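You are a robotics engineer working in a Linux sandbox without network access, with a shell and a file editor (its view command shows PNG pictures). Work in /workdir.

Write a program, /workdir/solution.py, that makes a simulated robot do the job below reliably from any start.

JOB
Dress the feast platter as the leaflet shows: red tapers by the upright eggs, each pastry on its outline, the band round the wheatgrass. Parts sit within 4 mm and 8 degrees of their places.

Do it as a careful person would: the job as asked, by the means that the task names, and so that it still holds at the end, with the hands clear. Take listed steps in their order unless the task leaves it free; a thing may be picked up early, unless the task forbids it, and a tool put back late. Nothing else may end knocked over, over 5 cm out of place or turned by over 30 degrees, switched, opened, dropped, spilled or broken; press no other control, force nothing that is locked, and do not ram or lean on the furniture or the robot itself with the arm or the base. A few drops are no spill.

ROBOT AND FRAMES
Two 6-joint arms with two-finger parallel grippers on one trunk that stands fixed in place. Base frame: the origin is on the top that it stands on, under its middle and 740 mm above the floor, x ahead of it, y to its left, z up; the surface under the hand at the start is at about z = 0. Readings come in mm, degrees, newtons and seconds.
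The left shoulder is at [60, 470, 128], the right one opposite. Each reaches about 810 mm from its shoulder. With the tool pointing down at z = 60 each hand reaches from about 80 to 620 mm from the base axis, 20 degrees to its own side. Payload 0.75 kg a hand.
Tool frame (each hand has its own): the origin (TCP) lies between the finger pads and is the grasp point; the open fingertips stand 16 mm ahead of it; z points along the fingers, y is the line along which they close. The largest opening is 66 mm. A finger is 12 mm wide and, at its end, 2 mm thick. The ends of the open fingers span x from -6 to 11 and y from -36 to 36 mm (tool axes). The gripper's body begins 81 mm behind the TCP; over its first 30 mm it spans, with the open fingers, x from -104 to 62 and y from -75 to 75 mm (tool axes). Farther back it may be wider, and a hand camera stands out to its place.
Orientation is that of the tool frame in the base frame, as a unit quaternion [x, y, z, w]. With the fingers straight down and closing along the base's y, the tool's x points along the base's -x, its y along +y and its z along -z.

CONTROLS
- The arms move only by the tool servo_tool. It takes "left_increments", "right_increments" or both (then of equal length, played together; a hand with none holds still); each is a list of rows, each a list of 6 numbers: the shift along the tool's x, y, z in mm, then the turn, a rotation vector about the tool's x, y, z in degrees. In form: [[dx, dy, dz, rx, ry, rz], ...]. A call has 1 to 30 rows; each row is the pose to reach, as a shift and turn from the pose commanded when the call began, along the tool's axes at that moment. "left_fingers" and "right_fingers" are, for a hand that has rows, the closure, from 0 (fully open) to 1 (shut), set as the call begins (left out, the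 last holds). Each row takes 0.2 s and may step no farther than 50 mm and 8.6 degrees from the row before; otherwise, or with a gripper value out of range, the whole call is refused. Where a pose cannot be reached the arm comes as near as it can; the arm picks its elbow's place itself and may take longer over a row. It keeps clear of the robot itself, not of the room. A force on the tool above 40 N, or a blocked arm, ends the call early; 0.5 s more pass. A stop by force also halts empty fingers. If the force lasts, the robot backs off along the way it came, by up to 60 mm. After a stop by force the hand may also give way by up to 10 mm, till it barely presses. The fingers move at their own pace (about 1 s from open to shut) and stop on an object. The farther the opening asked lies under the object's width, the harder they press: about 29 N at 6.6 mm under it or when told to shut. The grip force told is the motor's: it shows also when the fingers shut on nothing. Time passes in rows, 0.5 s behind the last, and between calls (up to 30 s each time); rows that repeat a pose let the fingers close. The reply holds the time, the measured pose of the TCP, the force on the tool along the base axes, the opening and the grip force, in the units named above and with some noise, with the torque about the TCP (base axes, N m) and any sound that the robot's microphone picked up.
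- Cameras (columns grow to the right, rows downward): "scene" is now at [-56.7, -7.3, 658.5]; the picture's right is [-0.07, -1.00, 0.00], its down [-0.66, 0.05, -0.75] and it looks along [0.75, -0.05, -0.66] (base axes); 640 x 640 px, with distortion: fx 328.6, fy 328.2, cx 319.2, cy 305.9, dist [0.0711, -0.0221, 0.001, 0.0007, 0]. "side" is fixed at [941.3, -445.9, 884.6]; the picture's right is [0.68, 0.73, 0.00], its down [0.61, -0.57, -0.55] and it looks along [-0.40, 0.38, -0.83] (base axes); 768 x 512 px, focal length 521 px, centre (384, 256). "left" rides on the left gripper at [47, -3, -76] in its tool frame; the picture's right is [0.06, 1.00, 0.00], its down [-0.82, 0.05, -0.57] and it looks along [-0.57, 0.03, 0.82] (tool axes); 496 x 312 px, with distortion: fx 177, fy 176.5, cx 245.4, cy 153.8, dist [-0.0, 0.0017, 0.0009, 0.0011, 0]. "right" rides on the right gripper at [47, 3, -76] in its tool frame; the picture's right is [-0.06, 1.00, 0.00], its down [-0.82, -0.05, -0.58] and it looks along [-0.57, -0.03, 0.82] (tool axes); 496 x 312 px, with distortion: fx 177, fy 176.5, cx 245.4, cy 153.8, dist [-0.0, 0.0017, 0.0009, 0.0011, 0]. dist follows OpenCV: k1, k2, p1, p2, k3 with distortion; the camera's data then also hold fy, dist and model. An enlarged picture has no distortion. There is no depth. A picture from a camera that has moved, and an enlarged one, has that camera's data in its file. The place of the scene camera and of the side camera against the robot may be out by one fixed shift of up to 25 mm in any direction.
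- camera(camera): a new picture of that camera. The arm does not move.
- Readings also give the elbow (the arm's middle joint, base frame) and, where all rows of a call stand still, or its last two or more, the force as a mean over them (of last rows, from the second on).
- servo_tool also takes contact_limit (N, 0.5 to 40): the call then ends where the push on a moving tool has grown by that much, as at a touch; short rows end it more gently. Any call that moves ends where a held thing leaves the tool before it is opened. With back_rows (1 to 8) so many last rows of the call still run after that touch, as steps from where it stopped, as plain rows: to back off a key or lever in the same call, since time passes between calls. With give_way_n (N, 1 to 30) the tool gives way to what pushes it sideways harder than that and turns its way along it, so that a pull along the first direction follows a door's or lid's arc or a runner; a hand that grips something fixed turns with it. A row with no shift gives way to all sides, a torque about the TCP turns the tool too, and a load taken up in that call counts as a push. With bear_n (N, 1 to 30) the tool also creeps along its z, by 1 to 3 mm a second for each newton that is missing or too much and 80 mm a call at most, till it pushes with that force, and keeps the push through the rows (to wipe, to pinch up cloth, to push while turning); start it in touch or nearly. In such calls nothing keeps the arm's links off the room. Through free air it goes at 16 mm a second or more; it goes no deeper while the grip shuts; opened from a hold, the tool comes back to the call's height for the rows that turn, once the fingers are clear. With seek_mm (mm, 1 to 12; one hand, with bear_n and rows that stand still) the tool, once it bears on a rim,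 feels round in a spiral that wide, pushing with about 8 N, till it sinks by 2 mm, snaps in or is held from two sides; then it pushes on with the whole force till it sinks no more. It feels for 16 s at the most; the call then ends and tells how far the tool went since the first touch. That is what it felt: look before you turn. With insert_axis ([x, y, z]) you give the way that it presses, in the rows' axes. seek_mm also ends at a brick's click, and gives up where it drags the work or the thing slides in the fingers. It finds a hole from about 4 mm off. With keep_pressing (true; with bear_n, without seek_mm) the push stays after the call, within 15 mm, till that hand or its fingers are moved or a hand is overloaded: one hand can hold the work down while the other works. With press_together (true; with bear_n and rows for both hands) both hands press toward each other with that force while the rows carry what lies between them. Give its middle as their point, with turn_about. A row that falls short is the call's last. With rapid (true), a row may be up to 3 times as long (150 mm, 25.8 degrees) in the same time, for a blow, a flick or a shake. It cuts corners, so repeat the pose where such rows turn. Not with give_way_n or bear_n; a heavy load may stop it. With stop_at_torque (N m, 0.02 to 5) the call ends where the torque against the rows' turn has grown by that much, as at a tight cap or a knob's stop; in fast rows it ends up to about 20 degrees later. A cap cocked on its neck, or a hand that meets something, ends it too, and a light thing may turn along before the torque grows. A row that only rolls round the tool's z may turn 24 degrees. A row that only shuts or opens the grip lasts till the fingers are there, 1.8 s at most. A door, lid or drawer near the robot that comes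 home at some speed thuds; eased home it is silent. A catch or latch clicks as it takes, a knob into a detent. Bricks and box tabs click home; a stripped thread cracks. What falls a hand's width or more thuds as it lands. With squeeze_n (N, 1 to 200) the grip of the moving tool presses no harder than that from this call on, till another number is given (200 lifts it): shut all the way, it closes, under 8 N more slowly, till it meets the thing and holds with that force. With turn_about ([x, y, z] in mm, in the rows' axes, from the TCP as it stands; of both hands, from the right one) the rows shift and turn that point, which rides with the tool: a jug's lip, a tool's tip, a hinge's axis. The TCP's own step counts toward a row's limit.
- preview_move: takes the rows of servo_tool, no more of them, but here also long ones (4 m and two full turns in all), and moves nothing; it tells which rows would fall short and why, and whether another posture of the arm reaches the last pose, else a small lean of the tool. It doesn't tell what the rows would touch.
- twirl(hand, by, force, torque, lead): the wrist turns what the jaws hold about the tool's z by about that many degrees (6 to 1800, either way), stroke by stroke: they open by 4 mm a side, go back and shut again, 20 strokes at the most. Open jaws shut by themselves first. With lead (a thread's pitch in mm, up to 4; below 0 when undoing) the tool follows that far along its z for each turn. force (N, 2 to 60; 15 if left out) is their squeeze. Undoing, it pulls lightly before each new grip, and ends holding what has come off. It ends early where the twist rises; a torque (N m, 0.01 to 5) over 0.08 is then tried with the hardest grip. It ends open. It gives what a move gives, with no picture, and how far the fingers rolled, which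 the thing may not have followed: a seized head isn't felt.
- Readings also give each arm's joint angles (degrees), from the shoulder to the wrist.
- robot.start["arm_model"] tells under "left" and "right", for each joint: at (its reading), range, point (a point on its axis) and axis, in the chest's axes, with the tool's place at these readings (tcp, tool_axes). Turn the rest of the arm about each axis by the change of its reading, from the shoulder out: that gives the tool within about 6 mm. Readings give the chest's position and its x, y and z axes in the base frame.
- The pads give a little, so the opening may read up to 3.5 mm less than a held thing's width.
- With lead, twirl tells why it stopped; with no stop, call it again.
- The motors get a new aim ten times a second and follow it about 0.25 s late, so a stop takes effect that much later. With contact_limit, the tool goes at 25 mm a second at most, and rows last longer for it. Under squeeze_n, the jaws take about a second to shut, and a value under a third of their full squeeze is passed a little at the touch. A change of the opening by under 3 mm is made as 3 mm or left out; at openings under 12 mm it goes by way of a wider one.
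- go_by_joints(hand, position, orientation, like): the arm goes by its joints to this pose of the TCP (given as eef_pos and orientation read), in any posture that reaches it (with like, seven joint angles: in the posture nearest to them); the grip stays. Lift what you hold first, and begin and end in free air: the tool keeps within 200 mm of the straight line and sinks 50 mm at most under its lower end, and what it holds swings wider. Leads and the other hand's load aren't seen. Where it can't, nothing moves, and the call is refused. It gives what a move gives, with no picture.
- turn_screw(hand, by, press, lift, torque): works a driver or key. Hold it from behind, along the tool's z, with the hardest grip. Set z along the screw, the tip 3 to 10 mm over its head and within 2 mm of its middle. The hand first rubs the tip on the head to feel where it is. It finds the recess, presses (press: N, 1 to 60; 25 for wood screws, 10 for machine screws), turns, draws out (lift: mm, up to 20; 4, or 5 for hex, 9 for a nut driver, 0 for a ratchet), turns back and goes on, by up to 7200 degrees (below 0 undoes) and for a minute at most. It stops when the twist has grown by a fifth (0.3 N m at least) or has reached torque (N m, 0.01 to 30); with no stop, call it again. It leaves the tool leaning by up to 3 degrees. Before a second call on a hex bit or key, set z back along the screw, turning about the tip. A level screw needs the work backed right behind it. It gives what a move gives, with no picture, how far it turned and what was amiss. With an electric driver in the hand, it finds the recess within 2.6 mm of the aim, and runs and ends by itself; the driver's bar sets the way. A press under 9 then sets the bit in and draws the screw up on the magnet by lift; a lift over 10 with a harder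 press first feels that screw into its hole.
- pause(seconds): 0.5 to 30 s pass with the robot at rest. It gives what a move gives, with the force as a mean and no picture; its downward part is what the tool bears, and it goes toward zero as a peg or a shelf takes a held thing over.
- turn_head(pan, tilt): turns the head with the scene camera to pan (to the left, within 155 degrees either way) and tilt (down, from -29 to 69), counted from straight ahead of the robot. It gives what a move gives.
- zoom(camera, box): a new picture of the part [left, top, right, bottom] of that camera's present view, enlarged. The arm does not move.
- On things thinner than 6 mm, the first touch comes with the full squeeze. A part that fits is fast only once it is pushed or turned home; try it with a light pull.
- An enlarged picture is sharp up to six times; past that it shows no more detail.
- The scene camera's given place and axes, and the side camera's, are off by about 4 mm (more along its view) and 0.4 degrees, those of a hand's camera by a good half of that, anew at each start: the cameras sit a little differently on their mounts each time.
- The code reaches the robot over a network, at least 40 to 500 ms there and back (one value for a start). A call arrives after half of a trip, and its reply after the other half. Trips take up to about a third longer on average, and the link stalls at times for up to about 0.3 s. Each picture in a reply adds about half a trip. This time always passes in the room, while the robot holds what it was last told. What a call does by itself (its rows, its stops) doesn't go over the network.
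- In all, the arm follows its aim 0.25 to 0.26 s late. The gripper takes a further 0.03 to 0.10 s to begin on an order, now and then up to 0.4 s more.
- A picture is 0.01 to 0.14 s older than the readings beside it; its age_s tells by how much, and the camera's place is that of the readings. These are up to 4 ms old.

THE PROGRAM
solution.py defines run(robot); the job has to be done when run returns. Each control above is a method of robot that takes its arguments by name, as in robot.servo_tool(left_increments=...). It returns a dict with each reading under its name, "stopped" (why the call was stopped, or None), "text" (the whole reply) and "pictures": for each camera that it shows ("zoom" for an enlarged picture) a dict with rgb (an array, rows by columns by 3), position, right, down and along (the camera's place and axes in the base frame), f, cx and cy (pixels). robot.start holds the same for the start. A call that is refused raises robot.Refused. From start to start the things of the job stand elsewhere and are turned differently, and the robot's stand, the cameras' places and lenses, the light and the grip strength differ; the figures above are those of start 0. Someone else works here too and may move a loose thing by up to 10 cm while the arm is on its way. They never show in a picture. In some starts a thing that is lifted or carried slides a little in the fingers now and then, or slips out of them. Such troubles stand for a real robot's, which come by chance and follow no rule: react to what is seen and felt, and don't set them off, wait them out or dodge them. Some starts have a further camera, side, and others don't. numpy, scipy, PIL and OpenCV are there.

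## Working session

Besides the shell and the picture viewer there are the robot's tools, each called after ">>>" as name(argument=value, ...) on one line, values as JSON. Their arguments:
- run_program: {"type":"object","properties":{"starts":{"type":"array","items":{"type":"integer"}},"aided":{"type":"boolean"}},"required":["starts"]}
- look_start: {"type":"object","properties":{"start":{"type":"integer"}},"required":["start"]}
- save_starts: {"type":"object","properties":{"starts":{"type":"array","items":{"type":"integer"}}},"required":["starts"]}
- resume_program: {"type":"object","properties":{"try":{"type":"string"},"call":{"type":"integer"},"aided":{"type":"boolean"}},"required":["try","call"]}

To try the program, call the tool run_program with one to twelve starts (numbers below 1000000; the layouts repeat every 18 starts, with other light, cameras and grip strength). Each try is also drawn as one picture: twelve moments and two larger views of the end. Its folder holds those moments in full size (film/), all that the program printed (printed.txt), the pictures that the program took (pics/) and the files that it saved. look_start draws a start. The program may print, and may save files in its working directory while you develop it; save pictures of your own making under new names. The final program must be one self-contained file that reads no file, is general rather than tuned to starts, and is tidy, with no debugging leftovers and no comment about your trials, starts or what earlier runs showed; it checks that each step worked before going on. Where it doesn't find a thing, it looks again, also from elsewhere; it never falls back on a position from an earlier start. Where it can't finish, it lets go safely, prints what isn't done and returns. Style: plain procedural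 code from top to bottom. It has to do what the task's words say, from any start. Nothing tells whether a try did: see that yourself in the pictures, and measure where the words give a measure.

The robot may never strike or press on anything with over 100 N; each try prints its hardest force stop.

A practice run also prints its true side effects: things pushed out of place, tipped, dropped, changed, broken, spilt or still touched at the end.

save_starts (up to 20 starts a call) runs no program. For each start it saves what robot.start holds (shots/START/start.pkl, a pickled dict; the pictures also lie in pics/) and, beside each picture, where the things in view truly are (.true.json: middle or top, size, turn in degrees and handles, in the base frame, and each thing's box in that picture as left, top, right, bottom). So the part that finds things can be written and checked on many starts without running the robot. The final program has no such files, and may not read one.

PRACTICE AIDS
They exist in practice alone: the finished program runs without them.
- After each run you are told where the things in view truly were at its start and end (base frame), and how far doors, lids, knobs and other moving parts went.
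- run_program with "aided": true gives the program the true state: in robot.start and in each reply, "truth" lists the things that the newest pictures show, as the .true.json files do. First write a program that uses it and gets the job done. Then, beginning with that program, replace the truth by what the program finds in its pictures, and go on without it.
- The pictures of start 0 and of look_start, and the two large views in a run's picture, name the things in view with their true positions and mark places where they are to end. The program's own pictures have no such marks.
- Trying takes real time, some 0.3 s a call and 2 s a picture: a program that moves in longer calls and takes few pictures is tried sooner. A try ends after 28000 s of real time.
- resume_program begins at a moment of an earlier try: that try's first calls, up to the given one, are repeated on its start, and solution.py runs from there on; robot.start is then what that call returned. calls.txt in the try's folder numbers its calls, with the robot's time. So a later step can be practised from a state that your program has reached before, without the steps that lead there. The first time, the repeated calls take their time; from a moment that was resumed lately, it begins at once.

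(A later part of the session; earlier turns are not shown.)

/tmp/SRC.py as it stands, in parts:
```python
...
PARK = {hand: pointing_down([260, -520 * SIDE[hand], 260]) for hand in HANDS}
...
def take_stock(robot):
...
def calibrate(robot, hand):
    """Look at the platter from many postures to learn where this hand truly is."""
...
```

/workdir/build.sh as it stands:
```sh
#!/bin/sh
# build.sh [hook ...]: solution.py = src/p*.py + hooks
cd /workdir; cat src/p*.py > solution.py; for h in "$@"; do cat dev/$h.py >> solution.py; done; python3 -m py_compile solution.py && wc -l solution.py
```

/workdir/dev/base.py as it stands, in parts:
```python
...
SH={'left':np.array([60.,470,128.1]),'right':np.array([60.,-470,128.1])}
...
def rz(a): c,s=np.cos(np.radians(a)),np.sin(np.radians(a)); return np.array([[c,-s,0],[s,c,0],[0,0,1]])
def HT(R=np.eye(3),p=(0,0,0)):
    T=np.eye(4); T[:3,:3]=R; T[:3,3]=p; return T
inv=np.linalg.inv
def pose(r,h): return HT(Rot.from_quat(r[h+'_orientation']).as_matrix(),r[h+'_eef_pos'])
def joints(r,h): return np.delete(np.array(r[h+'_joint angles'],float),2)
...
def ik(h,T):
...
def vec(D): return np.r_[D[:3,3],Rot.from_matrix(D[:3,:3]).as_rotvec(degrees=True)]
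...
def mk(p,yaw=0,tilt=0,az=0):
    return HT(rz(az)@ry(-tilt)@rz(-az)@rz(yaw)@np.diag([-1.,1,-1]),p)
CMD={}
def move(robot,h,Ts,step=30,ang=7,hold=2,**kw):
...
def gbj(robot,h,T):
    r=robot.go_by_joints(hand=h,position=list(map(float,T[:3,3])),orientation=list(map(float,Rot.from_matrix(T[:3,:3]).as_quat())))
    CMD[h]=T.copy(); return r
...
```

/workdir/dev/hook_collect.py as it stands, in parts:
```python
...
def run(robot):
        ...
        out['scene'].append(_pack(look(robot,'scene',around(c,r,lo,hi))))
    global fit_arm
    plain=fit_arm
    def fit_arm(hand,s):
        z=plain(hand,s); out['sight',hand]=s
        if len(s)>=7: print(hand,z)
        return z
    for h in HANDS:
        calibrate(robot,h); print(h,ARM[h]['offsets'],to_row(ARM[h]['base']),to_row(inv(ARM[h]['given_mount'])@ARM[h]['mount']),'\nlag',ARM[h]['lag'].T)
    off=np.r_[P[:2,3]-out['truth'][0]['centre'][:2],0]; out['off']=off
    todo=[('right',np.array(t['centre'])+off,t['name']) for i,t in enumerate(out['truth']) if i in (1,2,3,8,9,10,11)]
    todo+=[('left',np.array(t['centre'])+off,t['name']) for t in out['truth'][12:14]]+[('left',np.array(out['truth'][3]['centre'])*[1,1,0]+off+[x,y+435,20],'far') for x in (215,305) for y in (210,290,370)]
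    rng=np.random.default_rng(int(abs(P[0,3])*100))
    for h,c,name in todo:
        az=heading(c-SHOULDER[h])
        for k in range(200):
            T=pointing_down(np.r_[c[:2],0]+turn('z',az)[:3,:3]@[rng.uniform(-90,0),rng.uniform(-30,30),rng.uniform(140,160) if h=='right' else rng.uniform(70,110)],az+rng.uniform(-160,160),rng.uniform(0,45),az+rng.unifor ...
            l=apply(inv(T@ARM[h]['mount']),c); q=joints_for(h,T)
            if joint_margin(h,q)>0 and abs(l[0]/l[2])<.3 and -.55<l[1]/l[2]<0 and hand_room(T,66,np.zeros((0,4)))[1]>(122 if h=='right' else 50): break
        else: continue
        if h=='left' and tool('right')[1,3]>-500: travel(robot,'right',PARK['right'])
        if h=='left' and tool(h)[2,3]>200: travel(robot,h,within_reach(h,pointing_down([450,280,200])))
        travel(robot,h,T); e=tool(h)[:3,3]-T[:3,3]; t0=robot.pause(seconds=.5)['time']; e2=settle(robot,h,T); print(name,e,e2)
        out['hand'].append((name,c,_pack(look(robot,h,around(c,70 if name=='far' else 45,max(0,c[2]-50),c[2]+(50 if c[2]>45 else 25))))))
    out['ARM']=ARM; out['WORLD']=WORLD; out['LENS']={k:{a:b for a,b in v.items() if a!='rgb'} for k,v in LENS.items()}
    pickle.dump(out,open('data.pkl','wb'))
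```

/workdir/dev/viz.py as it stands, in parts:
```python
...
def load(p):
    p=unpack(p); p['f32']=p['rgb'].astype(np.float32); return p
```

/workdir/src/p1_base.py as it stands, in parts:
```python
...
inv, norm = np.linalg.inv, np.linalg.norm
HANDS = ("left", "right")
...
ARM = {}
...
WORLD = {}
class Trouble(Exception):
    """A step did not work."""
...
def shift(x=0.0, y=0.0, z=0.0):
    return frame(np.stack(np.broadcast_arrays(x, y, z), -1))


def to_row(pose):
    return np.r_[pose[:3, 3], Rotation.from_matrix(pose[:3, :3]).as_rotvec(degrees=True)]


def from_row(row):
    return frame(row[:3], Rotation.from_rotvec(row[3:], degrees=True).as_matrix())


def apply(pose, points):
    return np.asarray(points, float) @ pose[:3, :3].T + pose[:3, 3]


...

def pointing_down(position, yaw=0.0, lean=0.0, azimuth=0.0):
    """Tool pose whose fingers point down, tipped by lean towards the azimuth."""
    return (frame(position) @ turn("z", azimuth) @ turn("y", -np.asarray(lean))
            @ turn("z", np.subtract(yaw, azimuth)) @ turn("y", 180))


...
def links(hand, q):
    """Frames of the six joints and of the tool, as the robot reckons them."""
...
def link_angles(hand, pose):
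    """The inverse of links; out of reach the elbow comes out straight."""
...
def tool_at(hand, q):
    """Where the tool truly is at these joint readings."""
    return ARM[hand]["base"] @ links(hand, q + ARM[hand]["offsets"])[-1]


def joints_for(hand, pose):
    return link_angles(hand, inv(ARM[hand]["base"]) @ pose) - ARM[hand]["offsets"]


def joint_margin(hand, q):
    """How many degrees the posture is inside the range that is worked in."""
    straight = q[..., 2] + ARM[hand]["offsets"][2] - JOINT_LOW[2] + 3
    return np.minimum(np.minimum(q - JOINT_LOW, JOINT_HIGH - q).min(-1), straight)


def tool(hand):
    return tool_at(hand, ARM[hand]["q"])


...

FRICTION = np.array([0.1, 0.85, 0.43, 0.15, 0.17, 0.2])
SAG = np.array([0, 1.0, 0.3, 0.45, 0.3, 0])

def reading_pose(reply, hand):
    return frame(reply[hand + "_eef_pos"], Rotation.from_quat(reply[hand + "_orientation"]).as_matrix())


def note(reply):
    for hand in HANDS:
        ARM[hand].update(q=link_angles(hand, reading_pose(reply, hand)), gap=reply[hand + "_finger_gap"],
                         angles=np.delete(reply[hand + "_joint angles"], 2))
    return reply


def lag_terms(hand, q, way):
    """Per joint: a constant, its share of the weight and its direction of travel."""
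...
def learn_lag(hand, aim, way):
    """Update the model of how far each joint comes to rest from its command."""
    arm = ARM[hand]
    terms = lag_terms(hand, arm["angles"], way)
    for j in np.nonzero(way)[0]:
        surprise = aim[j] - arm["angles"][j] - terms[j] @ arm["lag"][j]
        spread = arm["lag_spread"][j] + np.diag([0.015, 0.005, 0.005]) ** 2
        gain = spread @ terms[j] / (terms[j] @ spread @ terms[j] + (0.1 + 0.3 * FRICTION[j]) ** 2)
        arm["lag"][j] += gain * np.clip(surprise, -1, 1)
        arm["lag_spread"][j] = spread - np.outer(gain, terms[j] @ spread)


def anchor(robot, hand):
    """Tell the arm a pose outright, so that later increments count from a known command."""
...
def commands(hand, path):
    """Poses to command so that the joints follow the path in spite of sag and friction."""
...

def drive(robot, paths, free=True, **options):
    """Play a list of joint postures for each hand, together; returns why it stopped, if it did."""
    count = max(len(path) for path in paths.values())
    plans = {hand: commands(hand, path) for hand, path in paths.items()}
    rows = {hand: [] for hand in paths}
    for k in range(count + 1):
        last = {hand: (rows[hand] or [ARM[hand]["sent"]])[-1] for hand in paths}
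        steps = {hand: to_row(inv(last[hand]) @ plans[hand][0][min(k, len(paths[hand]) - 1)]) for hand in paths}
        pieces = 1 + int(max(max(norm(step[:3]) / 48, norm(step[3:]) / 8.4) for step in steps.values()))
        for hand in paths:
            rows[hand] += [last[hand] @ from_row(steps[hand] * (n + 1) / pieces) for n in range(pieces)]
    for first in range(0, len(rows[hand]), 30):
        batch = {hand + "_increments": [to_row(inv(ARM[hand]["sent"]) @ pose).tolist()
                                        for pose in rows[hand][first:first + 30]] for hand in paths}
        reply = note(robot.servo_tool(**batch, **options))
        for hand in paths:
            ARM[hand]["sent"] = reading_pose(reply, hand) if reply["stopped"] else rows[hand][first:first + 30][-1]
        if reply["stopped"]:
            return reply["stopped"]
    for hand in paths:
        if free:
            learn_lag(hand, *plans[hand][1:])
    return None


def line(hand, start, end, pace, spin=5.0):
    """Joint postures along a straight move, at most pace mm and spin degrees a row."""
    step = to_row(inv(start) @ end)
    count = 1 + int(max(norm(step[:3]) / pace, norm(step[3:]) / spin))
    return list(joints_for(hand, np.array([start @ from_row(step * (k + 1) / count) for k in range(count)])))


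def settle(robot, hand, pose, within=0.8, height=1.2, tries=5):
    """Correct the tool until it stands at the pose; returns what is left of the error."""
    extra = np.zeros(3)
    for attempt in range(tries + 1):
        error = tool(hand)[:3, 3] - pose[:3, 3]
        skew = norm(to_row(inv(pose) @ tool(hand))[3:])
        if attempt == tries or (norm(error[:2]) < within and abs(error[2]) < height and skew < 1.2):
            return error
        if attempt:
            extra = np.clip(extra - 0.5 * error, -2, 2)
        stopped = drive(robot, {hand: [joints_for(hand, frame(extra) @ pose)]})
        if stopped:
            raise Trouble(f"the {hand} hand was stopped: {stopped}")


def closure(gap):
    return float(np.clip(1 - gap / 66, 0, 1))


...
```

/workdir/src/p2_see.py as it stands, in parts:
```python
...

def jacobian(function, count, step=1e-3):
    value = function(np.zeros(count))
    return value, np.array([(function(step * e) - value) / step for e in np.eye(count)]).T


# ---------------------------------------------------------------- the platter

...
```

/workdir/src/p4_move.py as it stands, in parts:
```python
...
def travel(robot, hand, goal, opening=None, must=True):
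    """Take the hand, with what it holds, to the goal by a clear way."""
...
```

>>> run_program(starts=[0,1], aided=true)

```text
start 0: the program ran to its end; ended at 248 s after 152 calls; force stops 0; side effects: none; picture: runs/006_start0/film.png
truly, at the start (base frame, mm): copper feast platter middle [522.0, -47.0, 13.0], turned 89.0 degrees; wheatgrass pot middle [493.0, -388.0, 59.0], turned -92.0 degrees; red band middle [529.0, -301.0, 19.0], turned 31.0 degrees; red taper middle [385.0, -435.0, 55.0], turned 90.0 degrees; red taper middle [385.0, -285.0, 55.0], turned 90.0 degrees; red taper middle [438.0, -360.0, 55.0], turned 90.0 degrees; yellow taper middle [385.0, -360.0, 55.0], turned 90.0 degrees; yellow taper middle [438.0, -435.0, 55.0], turned 90.0 degrees; yellow taper middle [438.0, -285.0, 55.0], turned 90.0 degrees; feast egg middle [664.0, -440.0, 27.0], turned 16.0 degrees; feast egg middle [697.0, -354.0, 19.0], turned -104.0 degrees; feast egg middle [665.0, -264.0, 27.0], turned -50.0 degrees; saffron pakhlava middle [393.0, 205.0, 24.0], turned -179.0 degrees; saffron pakhlava middle [392.0, 280.0, 24.0], turned -179.0 degrees; saffron pakhlava middle [390.0, 355.0, 24.0], turned -179.0 degrees; saffron pakhlava middle [490.0, 207.0, 24.0], turned -179.0 degrees
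truly, at the end (base frame, mm): copper feast platter middle [522.0, -47.0, 13.0], turned 89.0 degrees; wheatgrass pot middle [493.0, -388.0, 59.0], turned -92.0 degrees; red band middle [529.0, -301.0, 19.0], turned 31.0 degrees; red taper middle [385.0, -435.0, 55.0], turned 90.0 degrees; red taper middle [385.0, -285.0, 55.0], turned 90.0 degrees; red taper middle [438.0, -360.0, 55.0], turned 90.0 degrees; yellow taper middle [385.0, -360.0, 55.0], turned 90.0 degrees; yellow taper middle [438.0, -435.0, 55.0], turned 90.0 degrees; yellow taper middle [438.0, -285.0, 55.0], turned 90.0 degrees; feast egg middle [664.0, -440.0, 27.0], turned 16.0 degrees; feast egg middle [697.0, -354.0, 19.0], turned -104.0 degrees; feast egg middle [665.0, -264.0, 27.0], turned -50.0 degrees; saffron pakhlava middle [393.0, 205.0, 24.0], turned -179.0 degrees; saffron pakhlava middle [392.0, 280.0, 24.0], turned -179.0 degrees; saffron pakhlava middle [390.0, 355.0, 24.0], turned -179.0 degrees; saffron pakhlava middle [490.0, 207.0, 24.0], turned -179.0 degrees
left [1.05 2.33 1.25 0.55 2.34 1.36 1.03]
left [0.92 2.43 1.13 0.81 2.3  1.48 1.27 1.17]
left [1.   2.77 1.49 0.79 2.1  1.45 1.43 1.18 2.23]
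left [-0.54  0.34 -0.24  0.87 -1.    1.56] [-12.14  -8.05  -1.63  -0.15  -0.26   0.02] [-1.77  1.5   1.31  0.26 -0.27 -0.15] 
lag [[ 0.05  0.   -0.04  0.05 -0.01  0.11]
 [ 0.   -1.15 -0.38 -0.37 -0.21  0.  ]
 [-0.03  0.75  0.42  0.28  0.15  0.11]]
right [1.34 1.8  1.05 2.14 1.04 1.66 0.83]
right [1.42 1.96 0.95 2.23 1.2  1.49 0.74 1.  ]
right [1.49 2.   1.03 2.13 1.22 1.49 0.77 1.13 1.78]
right [ 0.51 -0.17 -0.11 -0.81  0.45  2.25] [-3.17 -7.69 -2.12 -0.11  0.21  0.02] [ 0.66 -1.31  6.06  0.06  0.03  0.02] 
lag [[ 0.05  0.01  0.02 -0.08  0.05  0.16]
 [ 0.   -1.16 -0.27 -0.64 -0.32  0.  ]
 [ 0.06  0.76  0.34  0.15  0.18  0.15]]
wheatgrass pot [-0.41 -1.52 -2.66] [ 0.76  1.37 -1.26]
red band [-1.22 -0.   -2.77] [-0.63  0.29  0.41]
red taper [-0.19  0.7   0.6 ] [-0.19  0.7   0.6 ]
yellow taper [-0.71  0.16 -2.5 ] [-0.22  0.58  0.88]
feast egg [-1.74  0.57 -1.55] [0.05 0.08 0.96]
feast egg [-1.1   0.96  1.09] [-0.41 -0.04 -4.41]
feast egg [-0.52 -0.41 -1.88] [ 0.28  0.5  -0.19]
saffron pakhlava [0.71 1.5  0.48] [-0.59 -0.62 -0.02]
saffron pakhlava [-0.96 -1.27  0.6 ] [ 1.06 -0.35 -2.35]
far [-1.71  2.44 -0.4 ] [0.3  0.27 0.22]
far [-0.58 -1.58 -0.09] [-0.2   0.08 -0.51]
far [-0.96  1.45 -2.02] [-0.07 -0.44 -0.3 ]
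far [-0.04  0.6   0.75] [-0.04  0.6   0.75]
far [-1.28 -1.61 -2.4 ] [-0.19  0.72 -0.48]
far [ 0.41 -1.92  2.24] [-0.68 -0.03 -1.09]

start 1: the program ran to its end; ended at 294 s after 155 calls; force stops 0; side effects: none; picture: runs/006_start1/film.png
truly, at the start (base frame, mm): copper feast platter middle [520.0, -40.0, 13.0], turned 90.0 degrees; wheatgrass pot middle [507.0, -395.0, 59.0], turned -149.0 degrees; red band middle [515.0, -305.0, 19.0], turned 90.0 degrees; red taper middle [385.0, -435.0, 55.0], turned 90.0 degrees; red taper middle [385.0, -285.0, 55.0], turned 90.0 degrees; red taper middle [438.0, -360.0, 55.0], turned 90.0 degrees; yellow taper middle [385.0, -360.0, 55.0], turned 90.0 degrees; yellow taper middle [438.0, -435.0, 55.0], turned 90.0 degrees; yellow taper middle [438.0, -285.0, 55.0], turned 90.0 degrees; feast egg middle [634.0, -404.0, 37.0], turned -102.0 degrees; feast egg middle [692.0, -333.0, 27.0], turned -103.0 degrees; feast egg middle [669.0, -252.0, 27.0], turned 141.0 degrees; saffron pakhlava middle [386.0, 201.0, 24.0], turned 179.0 degrees; saffron pakhlava middle [387.0, 276.0, 24.0], turned 179.0 degrees; saffron pakhlava middle [388.0, 351.0, 24.0], turned 179.0 degrees; saffron pakhlava middle [483.0, 200.0, 24.0], turned 179.0 degrees
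truly, at the end (base frame, mm): copper feast platter middle [520.0, -40.0, 13.0], turned 90.0 degrees; wheatgrass pot middle [507.0, -395.0, 59.0], turned -149.0 degrees; red band middle [515.0, -305.0, 19.0], turned 90.0 degrees; red taper middle [385.0, -435.0, 55.0], turned 90.0 degrees; red taper middle [385.0, -285.0, 55.0], turned 90.0 degrees; red taper middle [438.0, -360.0, 55.0], turned 90.0 degrees; yellow taper middle [385.0, -360.0, 55.0], turned 90.0 degrees; yellow taper middle [438.0, -435.0, 55.0], turned 90.0 degrees; yellow taper middle [438.0, -285.0, 55.0], turned 90.0 degrees; feast egg middle [634.0, -404.0, 37.0], turned -102.0 degrees; feast egg middle [692.0, -333.0, 27.0], turned -103.0 degrees; feast egg middle [669.0, -252.0, 27.0], turned 141.0 degrees; saffron pakhlava middle [386.0, 201.0, 24.0], turned 179.0 degrees; saffron pakhlava middle [387.0, 276.0, 24.0], turned 179.0 degrees; saffron pakhlava middle [388.0, 351.0, 24.0], turned 179.0 degrees; saffron pakhlava middle [483.0, 200.0, 24.0], turned 179.0 degrees
left [1.74 1.61 1.97 1.97 1.59 1.97 1.78]
left [1.93 1.64 2.17 1.67 1.64 2.15 1.65 1.13]
left [1.75 1.73 2.36 1.64 1.59 2.18 1.62 1.22 1.64]
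left [-0.7  -0.14  0.14  2.45 -0.28 -2.7 ] [11.03 -1.99 -1.12 -0.21 -0.03  0.03] [ 2.41  1.69  0.05  0.12 -0.03 -0.07] 
lag [[ 0.04  0.    0.04  0.07 -0.19 -0.05]
 [ 0.   -1.17 -0.23 -0.55 -0.13  0.  ]
 [ 0.1   0.75  0.47  0.24  0.2   0.08]]
right [2.33 2.33 2.33 5.85 1.89 1.62 4.11]
right [2.99 3.33 2.96 4.34 3.01 2.04 3.84 3.1 ]
right [2.51 2.67 2.51 5.08 2.49 1.61 4.41 4.76 3.87]
right [ 0.36  0.16  0.19 -1.3   2.44  0.27] [19.9  -2.65 -2.25 -0.12 -0.21  0.01] [ 0.49 -4.38  1.21 -0.15 -0.04 -0.04] 
lag [[ 0.04  0.01 -0.01 -0.02 -0.12  0.03]
 [ 0.   -1.14 -0.37 -0.62 -0.21  0.  ]
 [ 0.05  0.77  0.48  0.23  0.18  0.14]]
wheatgrass pot [ 0.48 -0.13 -0.29] [ 0.48 -0.13 -0.29]
red band [-1.16 -0.   -0.82] [-0.12 -0.04  1.12]
red taper [ 0.61 -0.22  0.19] [ 0.61 -0.22  0.19]
yellow taper [ 0.47 -0.14 -1.45] [-0.45 -0.17 -0.37]
feast egg [0.31 1.3  0.01] [0.51 0.42 0.09]
feast egg [-0.18 -0.31 -3.88] [ 0.43 -0.22  0.01]
feast egg [-1.84  1.76  1.57] [ 0.45  0.3  -1.42]
saffron pakhlava [-2.66  0.53  0.33] [-0.27  0.23  0.83]
saffron pakhlava [-1.99  0.68 -1.06] [ 1.51 -0.49 -1.47]
far [-1.32 -0.06 -0.64] [ 0.53  0.45 -0.39]
far [ 0.76  0.4  -0.26] [-0.85 -1.22 -2.48]
far [-1.34 -0.52 -2.75] [-0.23  0.38 -0.02]
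far [-0.92 -0.78  1.08] [-0.05 -0.03  0.92]
far [-1.03 -0.35 -2.87] [-0.16  0.49 -0.1 ]
far [-0.19 -0.01 -4.05] [0.49 0.07 0.74]
```

```bash
cd /workdir && cat > dev/expC.py <<'E'
def run(robot):
    r=robot.start
    for h in SH: CMD[h]=pose(r,h)
    h='right'; T=mk([520,-200,160],30); move(robot,h,T); gbj(robot,h,T)
    np.set_printoptions(precision=2,suppress=True,linewidth=190)
    u=rz(-np.degrees(np.arctan2(270,460))); log=[]
    def go(P,tag):
        r=robot.servo_tool(right_increments=[list(map(float,vec(inv(CMD[h])@p))) for p in P]); CMD[h]=P[-1]
        log.append((tag,u@(pose(r,h)[:3,3]-CMD[h][:3,3]),joints(r,h)-ik(h,CMD[h]),u@r['right_contact_force']))
    for name,rows in (('one',[0]),('hold',[0,0,0,0]),('slow',[20,16,12,9,6,4,2,1,0])):
        for k in range(8):
            go([HT(p=(0,0,25))@T]*2,'up'); go([HT(p=(0,0,z))@T for z in rows],name); go([T]*2,name+'+zero')
    for d in (0.1,0.25,0.5,1):
        for k in range(14): go([HT(p=u.T@[-d,0,0])@CMD[h]],'in%g'%d)
    for d in (0.25,1):
        for k in range(14): go([HT(p=u.T@[0,d,0])@CMD[h]],'side%g'%d)
    pickle.dump(log,open('data.pkl','wb'))
E
cat dev/base.py dev/expC.py > solution.py
```

```text
(no output)
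```

>>> run_program(starts=[2])

```text
start 2: the program ran to its end; ended at 190 s after 158 calls; force stops 0; side effects: none; picture: runs/007_start2/film.png
truly, at the start (base frame, mm): copper feast platter middle [520.0, -40.0, 13.0], turned 90.0 degrees; wheatgrass pot middle [693.0, -345.0, 49.0], turned -51.0 degrees; red band middle [522.0, -264.0, 19.0], turned -67.0 degrees; red taper middle [385.0, -435.0, 55.0], turned 90.0 degrees; red taper middle [385.0, -285.0, 55.0], turned 90.0 degrees; red taper middle [438.0, -360.0, 55.0], turned 90.0 degrees; yellow taper middle [385.0, -360.0, 55.0], turned 90.0 degrees; yellow taper middle [438.0, -435.0, 55.0], turned 90.0 degrees; yellow taper middle [438.0, -285.0, 55.0], turned 90.0 degrees; feast egg middle [600.0, -438.0, 39.0], turned 90.0 degrees; feast egg middle [600.0, -360.0, 39.0], turned 90.0 degrees; feast egg middle [709.0, -260.0, 19.0], turned 87.0 degrees; saffron pakhlava middle [400.0, 205.0, 24.0], turned 180.0 degrees; saffron pakhlava middle [400.0, 280.0, 24.0], turned 180.0 degrees; saffron pakhlava middle [400.0, 355.0, 24.0], turned 180.0 degrees; saffron pakhlava middle [523.0, 175.0, 24.0], turned -90.0 degrees
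truly, at the end (base frame, mm): copper feast platter middle [520.0, -40.0, 13.0], turned 90.0 degrees; wheatgrass pot middle [693.0, -345.0, 49.0], turned -51.0 degrees; red band middle [522.0, -264.0, 19.0], turned -67.0 degrees; red taper middle [385.0, -435.0, 55.0], turned 90.0 degrees; red taper middle [385.0, -285.0, 55.0], turned 90.0 degrees; red taper middle [438.0, -360.0, 55.0], turned 90.0 degrees; yellow taper middle [385.0, -360.0, 55.0], turned 90.0 degrees; yellow taper middle [438.0, -435.0, 55.0], turned 90.0 degrees; yellow taper middle [438.0, -285.0, 55.0], turned 90.0 degrees; feast egg middle [600.0, -438.0, 39.0], turned 90.0 degrees; feast egg middle [600.0, -360.0, 39.0], turned 90.0 degrees; feast egg middle [709.0, -260.0, 19.0], turned 87.0 degrees; saffron pakhlava middle [400.0, 205.0, 24.0], turned 180.0 degrees; saffron pakhlava middle [400.0, 280.0, 24.0], turned 180.0 degrees; saffron pakhlava middle [400.0, 355.0, 24.0], turned 180.0 degrees; saffron pakhlava middle [523.0, 175.0, 24.0], turned -90.0 degrees
```

```bash
cd /workdir && cat > /tmp/a.py <<'E'
import pickle,numpy as np
np.set_printoptions(precision=2,suppress=True,linewidth=190)
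L=pickle.load(open('runs/007_start2/data.pkl','rb'))
for tag in dict.fromkeys(l[0] for l in L):
    if tag=='up': continue
    A=[l for l in L if l[0]==tag]; print(tag)
    if tag.startswith('side'): print('  tan',np.array([l[1][1] for l in A]))
    else: print('  rad',np.array([l[1][0] for l in A]),'\n  z  ',np.array([l[1][2] for l in A]))
    if not tag.startswith('side'): print('  Fr ',np.array([l[3][0] for l in A]).round(0))
E
python3 /tmp/a.py
```

```text
one
  rad [ 0.25 -0.08 -0.54  0.17 -1.63  0.29  0.19 -0.68] 
  z   [-15.7 -13.9 -16.6 -16.5 -21.7 -16.3 -16.8 -18.6]
  Fr  [17. 14. 18. 16. 21. 15. 16. 19.]
one+zero
  rad [-0.42  0.14 -0.68  0.19 -1.49 -0.19  0.12 -0.73] 
  z   [-19.1 -14.4 -18.1 -18.2 -21.5 -17.2 -17.4 -20.2]
  Fr  [17. 15. 19. 16. 21. 16. 17. 21.]
hold
  rad [ 0.21  1.68  1.6  -0.1   0.6   0.24 -0.87  0.94] 
  z   [-18.  -18.8 -21.1 -20.2 -17.6 -19.4 -20.4 -14.4]
  Fr  [18. 20. 21. 21. 17. 19. 20. 15.]
hold+zero
  rad [ 0.21  1.68  1.6  -0.1   0.6   0.24 -0.87  0.94] 
  z   [-18.  -18.8 -21.1 -20.2 -17.6 -19.4 -20.4 -14.4]
  Fr  [18. 19. 21. 21. 18. 19. 20. 14.]
slow
  rad [ 0.04  0.58 -0.26  0.27  1.18  0.16 -0.2   0.04] 
  z   [-19.6 -18.1 -20.3 -20.8 -16.9 -19.7 -21.4 -19.9]
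  Fr  [13. 19. 21. 19. 17. 17. 20. 19.]
slow+zero
  rad [ 0.04  0.81 -0.26  0.27  1.18  0.16 -0.28  0.04] 
  z   [-19.6 -18.4 -20.3 -20.9 -16.9 -19.7 -21.3 -19.9]
  Fr  [13. 18. 21. 19. 16. 17. 21. 19.]
in0.1
  rad [ 0.14  0.24  0.12  0.22  0.32  0.42 -0.12 -0.02 -0.05  0.05  0.15  0.25  0.35  0.45] 
  z   [-19.9 -19.9 -20.2 -20.2 -20.2 -20.2 -21.  -21.  -20.6 -20.6 -20.6 -20.6 -20.3 -20.3]
  Fr  [19. 19. 20. 19. 20. 20. 21. 11. 20.  8.  8.  8. 19. 19.]
in0.25
  rad [ 0.7  -0.17 -0.01  0.24  0.49  0.74  0.99  1.02  1.27  0.8   1.05  1.3   1.19  1.44] 
  z   [-20.3 -20.6 -20.7 -20.1 -20.1 -20.1 -20.1 -20.5 -20.5 -20.8 -20.8 -20.8 -20.3 -20.3]
  Fr  [20. 21. 20. 20. 20. 20. 19. 21. 19. 20.  3.  3. 21. 16.]
in0.5
  rad [1.39 1.02 1.43 1.3  0.82 1.32 1.74 0.98 1.43 1.93 1.52 0.94 1.44 1.63] 
  z   [-20.9 -20.4 -20.4 -20.8 -20.5 -20.5 -20.  -19.6 -19.6 -19.6 -19.6 -19.7 -19.7 -19.8]
  Fr  [20. 20. 21. 20. 21. 20. 18. 17. 18. 19. 20. 19. 19. 19.]
in1
  rad [2.03 1.33 2.25 0.95 1.06 1.48 1.4  1.37 1.25 0.96 1.52 1.2  1.41 0.82] 
  z   [-19.9 -19.7 -19.3 -18.6 -19.5 -20.3 -19.7 -19.2 -19.1 -18.8 -18.9 -18.9 -18.9 -18.8]
  Fr  [19. 19. 18. 19. 18. 19. 18. 18. 18. 18. 16. 17. 17. 17.]
side0.25
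  tan [ 0.67  0.42  0.19 -0.06 -0.31 -0.56 -0.81 -1.06 -1.31 -1.56 -1.81 -2.06 -2.33 -2.44]
side1
  tan [-3.44 -1.7  -2.79 -3.15 -2.18 -2.21 -2.9  -2.91 -2.98 -2.9  -1.59 -1.52 -1.27 -1.69]
```

```bash
cd /workdir
python3 - <<'E'
s=open('/workdir/src/p1_base.py').read()
old=s[s.index("def settle("):s.index("def closure(")]
new='''def settle(robot, hand, pose, point=(0, 0, 0), sideways=0.7, upright=1.2, tries=5):
    """Trim the tool till a point on it is where the pose puts it; returns the error that is left.

    Small errors are taken up by elbow and wrist, which stick less than the shoulder.
    """
    arm = ARM[hand]
    for attempt in range(tries + 1):
        def misfit(change):
            now = tool_at(hand, arm["q"] + change)
            return np.r_[apply(now, point) - apply(pose, point), to_row(inv(pose) @ now)[3:] * [0.3, 0.3, 1]]
        error, slope = jacobian(misfit, 6)
        if attempt == tries or (norm(error[:2]) < sideways and abs(error[2]) < upright and norm(error[3:]) < 1):
            return error[:3]
        used = np.arange(6) >= (0 if norm(error[:3]) > 5 or norm(error[3:5]) > 0.6 else 2)
        change = np.zeros(6)
        change[used] = -np.linalg.lstsq(slope[:, used], error, rcond=None)[0]
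        way = np.sign(change) * (np.abs(change) > 0.05)
        middle = np.sum(lag_terms(hand, arm["q"], np.zeros(6)) * arm["lag"], 1)
        pull = link_angles(hand, arm["sent"]) - arm["q"] - middle
        friction = np.maximum(arm["lag"][:, 2], FRICTION)
        pull = np.where(way == 0, 0.5 * pull, way * np.clip(way * pull, 0.75 * friction, 2.5 * friction))
        stopped = play(robot, {hand: [links(hand, arm["q"] + middle + pull + 0.9 * change)[-1]]})
        if stopped:
            raise Trouble(f"the {hand} hand was stopped: {stopped}")


'''
s=s.replace(old,new)
old=s[s.index("def drive("):s.index("def line(")]
new='''def play(robot, poses, **options):
    """Command a list of poses for each hand, together; returns why it stopped, if it did."""
    rows = {hand: [ARM[hand]["sent"]] for hand in poses}
    for k in range(max(map(len, poses.values())) + 1):
        steps = {hand: to_row(inv(rows[hand][-1]) @ poses[hand][min(k, len(poses[hand]) - 1)]) for hand in poses}
        pieces = 1 + int(max(max(norm(step[:3]) / 48, norm(step[3:]) / 8.4) for step in steps.values()))
        for hand in poses:
            rows[hand] += [rows[hand][-1] @ from_row(steps[hand] * (n + 1) / pieces) for n in range(pieces)]
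    for first in range(1, len(rows[hand]), 30):
        batch = {hand: rows[hand][first:first + 30] for hand in poses}
        reply = note(robot.servo_tool(**options, **{
            hand + "_increments": [to_row(inv(ARM[hand]["sent"]) @ pose).tolist() for pose in batch[hand]]
            for hand in poses}))
        for hand in poses:
            ARM[hand]["sent"] = reading_pose(reply, hand) if reply["stopped"] else batch[hand][-1]
        if reply["stopped"]:
            return reply["stopped"]
    return None


def drive(robot, paths, free=True, **options):
    """Follow a list of joint postures with each hand; returns why it stopped, if it did."""
    plans = {hand: commands(hand, path) for hand, path in paths.items()}
    stopped = play(robot, {hand: plans[hand][0] for hand in paths}, **options)
    if free and not stopped:
        for hand in paths:
            learn_lag(hand, *plans[hand][1:])
    return stopped


'''
s=s.replace(old,new)
s=s.replace("FRICTION = np.array([0.1, 0.85, 0.43, 0.15, 0.17, 0.2])\nSAG = np.array([0, 1.0, 0.3, 0.45, 0.3, 0])","FRICTION = np.array([0.15, 0.78, 0.43, 0.2, 0.17, 0.14])\nSAG = np.array([0, 1.15, 0.3, 0.55, 0.22, 0])")
s2=open('/workdir/src/p2_see.py').read()
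j=s2[s2.index("def jacobian("):s2.index("# ---------------------------------------------------------------- the platter")]
s2=s2.replace(j,''); open('/workdir/src/p2_see.py','w').write(s2)
s=s.replace("def pointing_down(",j+"def pointing_down(")
open('/workdir/src/p1_base.py','w').write(s)
E
cat > dev/hook_settle.py <<'E'

import pickle
def run(robot):
    take_stock(robot); WORLD['platter']=shift(510,0,4); rng=np.random.default_rng(0); log=[]
    for h in HANDS: travel(robot,h,PARK[h]); anchor(robot,h)
    global play
    plain=play; errs=[]
    def play(robot,poses,**o):
        r=plain(robot,poses,**o); errs.append(tool('left')[:3,3]); return r
    h='left'; travel(robot,h,pointing_down([450,280,150]))
    while len(log)<40:
        T=pointing_down([rng.uniform(400,650),rng.uniform(130,380),70],rng.uniform(-150,100),rng.uniform(0,30),rng.uniform(-90,30))
        if min(joint_margin(h,joints_for(h,t)) for t in (T,shift(z=30)@T))<0: continue
        errs.clear(); travel(robot,h,shift(z=30)@T); errs[:]=errs[-1:]; settle(robot,h,shift(z=30)@T); a=np.array(errs)-T[:3,3]-[0,0,30]
        errs.clear(); drive(robot,{h:line(h,tool(h),T,5)}); settle(robot,h,T); log.append((T,a,np.array(errs)-T[:3,3],ARM[h]['lag'].copy()))
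    pickle.dump(log,open('data.pkl','wb'))
E
./build.sh hook_settle
```

```text
730 solution.py
```

>>> run_program(starts=[4], aided=true)

```text
start 4: the program ran to its end; ended at 557 s after 261 calls; force stops 0; side effects: none; picture: runs/008_start4/film.png
truly, at the start (base frame, mm): copper feast platter middle [520.0, -40.0, 13.0], turned 90.0 degrees; wheatgrass pot middle [523.0, -438.0, 59.0], turned -168.0 degrees; red band middle [523.0, -267.0, 19.0], turned -53.0 degrees; red taper middle [385.0, -435.0, 55.0], turned 90.0 degrees; red taper middle [385.0, -285.0, 55.0], turned 90.0 degrees; red taper middle [438.0, -360.0, 55.0], turned 90.0 degrees; yellow taper middle [385.0, -360.0, 55.0], turned 90.0 degrees; yellow taper middle [438.0, -435.0, 55.0], turned 90.0 degrees; yellow taper middle [438.0, -285.0, 55.0], turned 90.0 degrees; feast egg middle [683.0, -382.0, 27.0], turned -21.0 degrees; feast egg middle [556.0, -354.0, 37.0], turned -93.0 degrees; feast egg middle [674.0, -296.0, 27.0], turned 137.0 degrees; saffron pakhlava middle [386.0, 262.0, 24.0], turned 29.0 degrees; saffron pakhlava middle [694.0, 187.0, 14.0], turned -155.0 degrees; saffron pakhlava middle [400.0, 355.0, 24.0], turned 180.0 degrees; saffron pakhlava middle [497.0, 205.0, 24.0], turned 180.0 degrees
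truly, at the end (base frame, mm): copper feast platter middle [520.0, -40.0, 13.0], turned 90.0 degrees; wheatgrass pot middle [523.0, -438.0, 59.0], turned -168.0 degrees; red band middle [523.0, -267.0, 19.0], turned -53.0 degrees; red taper middle [385.0, -435.0, 55.0], turned 90.0 degrees; red taper middle [385.0, -285.0, 55.0], turned 90.0 degrees; red taper middle [438.0, -360.0, 55.0], turned 90.0 degrees; yellow taper middle [385.0, -360.0, 55.0], turned 90.0 degrees; yellow taper middle [438.0, -435.0, 55.0], turned 90.0 degrees; yellow taper middle [438.0, -285.0, 55.0], turned 90.0 degrees; feast egg middle [683.0, -382.0, 27.0], turned -21.0 degrees; feast egg middle [556.0, -354.0, 37.0], turned -93.0 degrees; feast egg middle [674.0, -296.0, 27.0], turned 137.0 degrees; saffron pakhlava middle [386.0, 262.0, 24.0], turned 29.0 degrees; saffron pakhlava middle [694.0, 187.0, 14.0], turned -155.0 degrees; saffron pakhlava middle [400.0, 355.0, 24.0], turned 180.0 degrees; saffron pakhlava middle [497.0, 205.0, 24.0], turned 180.0 degrees
```

```bash
cd /workdir && cat > /tmp/s.py <<'E'
import pickle,numpy as np,sys
np.set_printoptions(precision=2,suppress=True,linewidth=190)
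L=pickle.load(open(sys.argv[1],'rb'))
for k,name in ((1,'hover'),(2,'down')):
    E=[]
    for l in L:
        u=l[0][:2,3]-[60,470]; u/=np.linalg.norm(u); E.append(l[k]@np.array([[u[0],u[1],0],[-u[1],u[0],0],[0,0,1]]).T)
    print(name,'first mean',np.mean([e[0] for e in E],0),'sd',np.std([e[0] for e in E],0),'max',np.abs([e[0] for e in E]).max(0),'tries',np.bincount([len(e)-1 for e in E]))
    print('   last rms',np.sqrt(np.mean([e[-1]**2 for e in E],0)),'max',np.abs([e[-1] for e in E]).max(0))
    for e in [e for e in E if len(e)>4][:4]: print('   ',*e)
print(L[-1][3].T)
E
python3 /tmp/s.py runs/008_start4/data.pkl
```

```text
hover first mean [-0.58 -0.86 -0.21] sd [0.73 0.86 1.25] max [2.23 2.93 4.8 ] tries [7 9 7 8 2 7]
   last rms [0.44 0.48 0.62] max [1.32 1.32 1.6 ]
    [-1.97 -2.93 -4.8 ] [-0.6   0.26 -1.4 ] [-0.04 -0.81 -0.4 ] [ 0.76  0.61 -0.5 ] [-0.86  0.71 -1.1 ] [ 0.72 -0.24  1.2 ]
    [-1.08 -1.92  0.2 ] [-1.03 -0.43 -0.2 ] [-0.92  0.86 -0.1 ] [ 0.64 -1.05  0.1 ] [ 0.39 -0.29  0.  ]
    [-0.1  -0.84  1.7 ] [0.29 1.11 0.1 ] [-0.74  0.29 -2.9 ] [-0.73  0.07  2.6 ] [-0.64  0.12  2.8 ] [-1.32  0.3   0.1 ]
    [ 0.85 -1.81  1.  ] [0.47 0.79 0.8 ] [-0.45  0.71 -1.6 ] [-0.27  0.46  2.  ] [ 0.9  -1.28 -0.7 ] [ 0.26 -0.22  1.2 ]
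down first mean [-0.44 -0.52  0.15] sd [0.52 0.77 1.17] max [1.3  2.26 4.4 ] tries [ 8 14  7  4  3  4]
   last rms [0.51 0.35 0.69] max [2.04 0.93 2.2 ]
    [-1.16 -1.71 -4.4 ] [-1.48 -0.29 -3.7 ] [ 0.43 -0.04  4.2 ] [ 0.78 -0.88  1.5 ] [ 0.42 -0.85  1.4 ] [-1.15  0.35 -1.2 ]
    [-0.65 -0.14 -1.7 ] [-2.15 -0.41 -1.7 ] [0.79 0.34 1.1 ] [ 0.84 -0.01  0.3 ] [-0.08 -0.03  0.1 ]
    [-0.43 -1.09 -0.5 ] [-0.86  0.03 -0.7 ] [-1.03  0.6  -0.6 ] [ 0.78 -0.95  0.3 ] [-0.65 -0.33  0.2 ] [-0.68 -0.23  0.2 ]
    [-0.91 -0.51  0.4 ] [-0.86  0.16  0.1 ] [-0.12  0.47 -1.2 ] [-0.41 -1.17 -0.6 ] [-0.36 -1.04 -0.5 ] [-0.31  0.93  0.2 ]
[[ 0.02  0.03 -0.09 -0.04  0.06  0.08]
 [ 0.   -1.19 -0.39 -0.41 -0.27  0.  ]
 [ 0.1   0.75  0.45  0.14  0.15  0.16]]
```

```bash
cd /workdir && ls src dev && python3 - <<'E'
s=open('/workdir/src/p1_base.py').read()
s=s.replace('''    terms = lag_terms(hand, arm["angles"], way)
''','''    terms = lag_terms(hand, arm["q"], way)
''').replace('''aim[j] - arm["angles"][j] - terms[j]''','''aim[j] - arm["q"][j] - terms[j]''')
s=s.replace("np.clip(way * pull, 0.75 * friction, 2.5 * friction)","np.clip(way * pull, 0.5 * friction, 1.6 * friction)").replace("pull + 0.9 * change","pull + 0.8 * change").replace("sideways=0.7, upright=1.2","sideways=0.8, upright=1.3")
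open('/workdir/src/p1_base.py','w').write(s)
s=open('/workdir/dev/hook_collect.py').read()
s=s.replace("        if len(s)>=7: print(hand,z)\n","        out['z',hand]=z\n")
s=s.replace('''calibrate(robot,h); print(h,ARM[h]['offsets'],to_row(ARM[h]['base']),to_row(inv(ARM[h]['given_mount'])@ARM[h]['mount']),'\\nlag',ARM[h]['lag'].T)''',"calibrate(robot,h)")
s=s.replace("e=tool(h)[:3,3]-T[:3,3]; t0=robot.pause(seconds=.5)['time']; e2=settle(robot,h,T); print(name,e,e2)","out.setdefault('err',[]).append((h,tool(h)[:3,3]-T[:3,3]))")
open('/workdir/dev/hook_collect.py','w').write(s)
E
./build.sh hook_collect
```

```text
dev:
base.py
collect1.py
errfit.py
expA.py
expB.py
expC.py
hook_collect.py
hook_settle.py
lib.py
plot.py
viz.py

src:
p1_base.py
p2_see.py
p3_things.py
p4_move.py
p5_calib.py
752 solution.py
```

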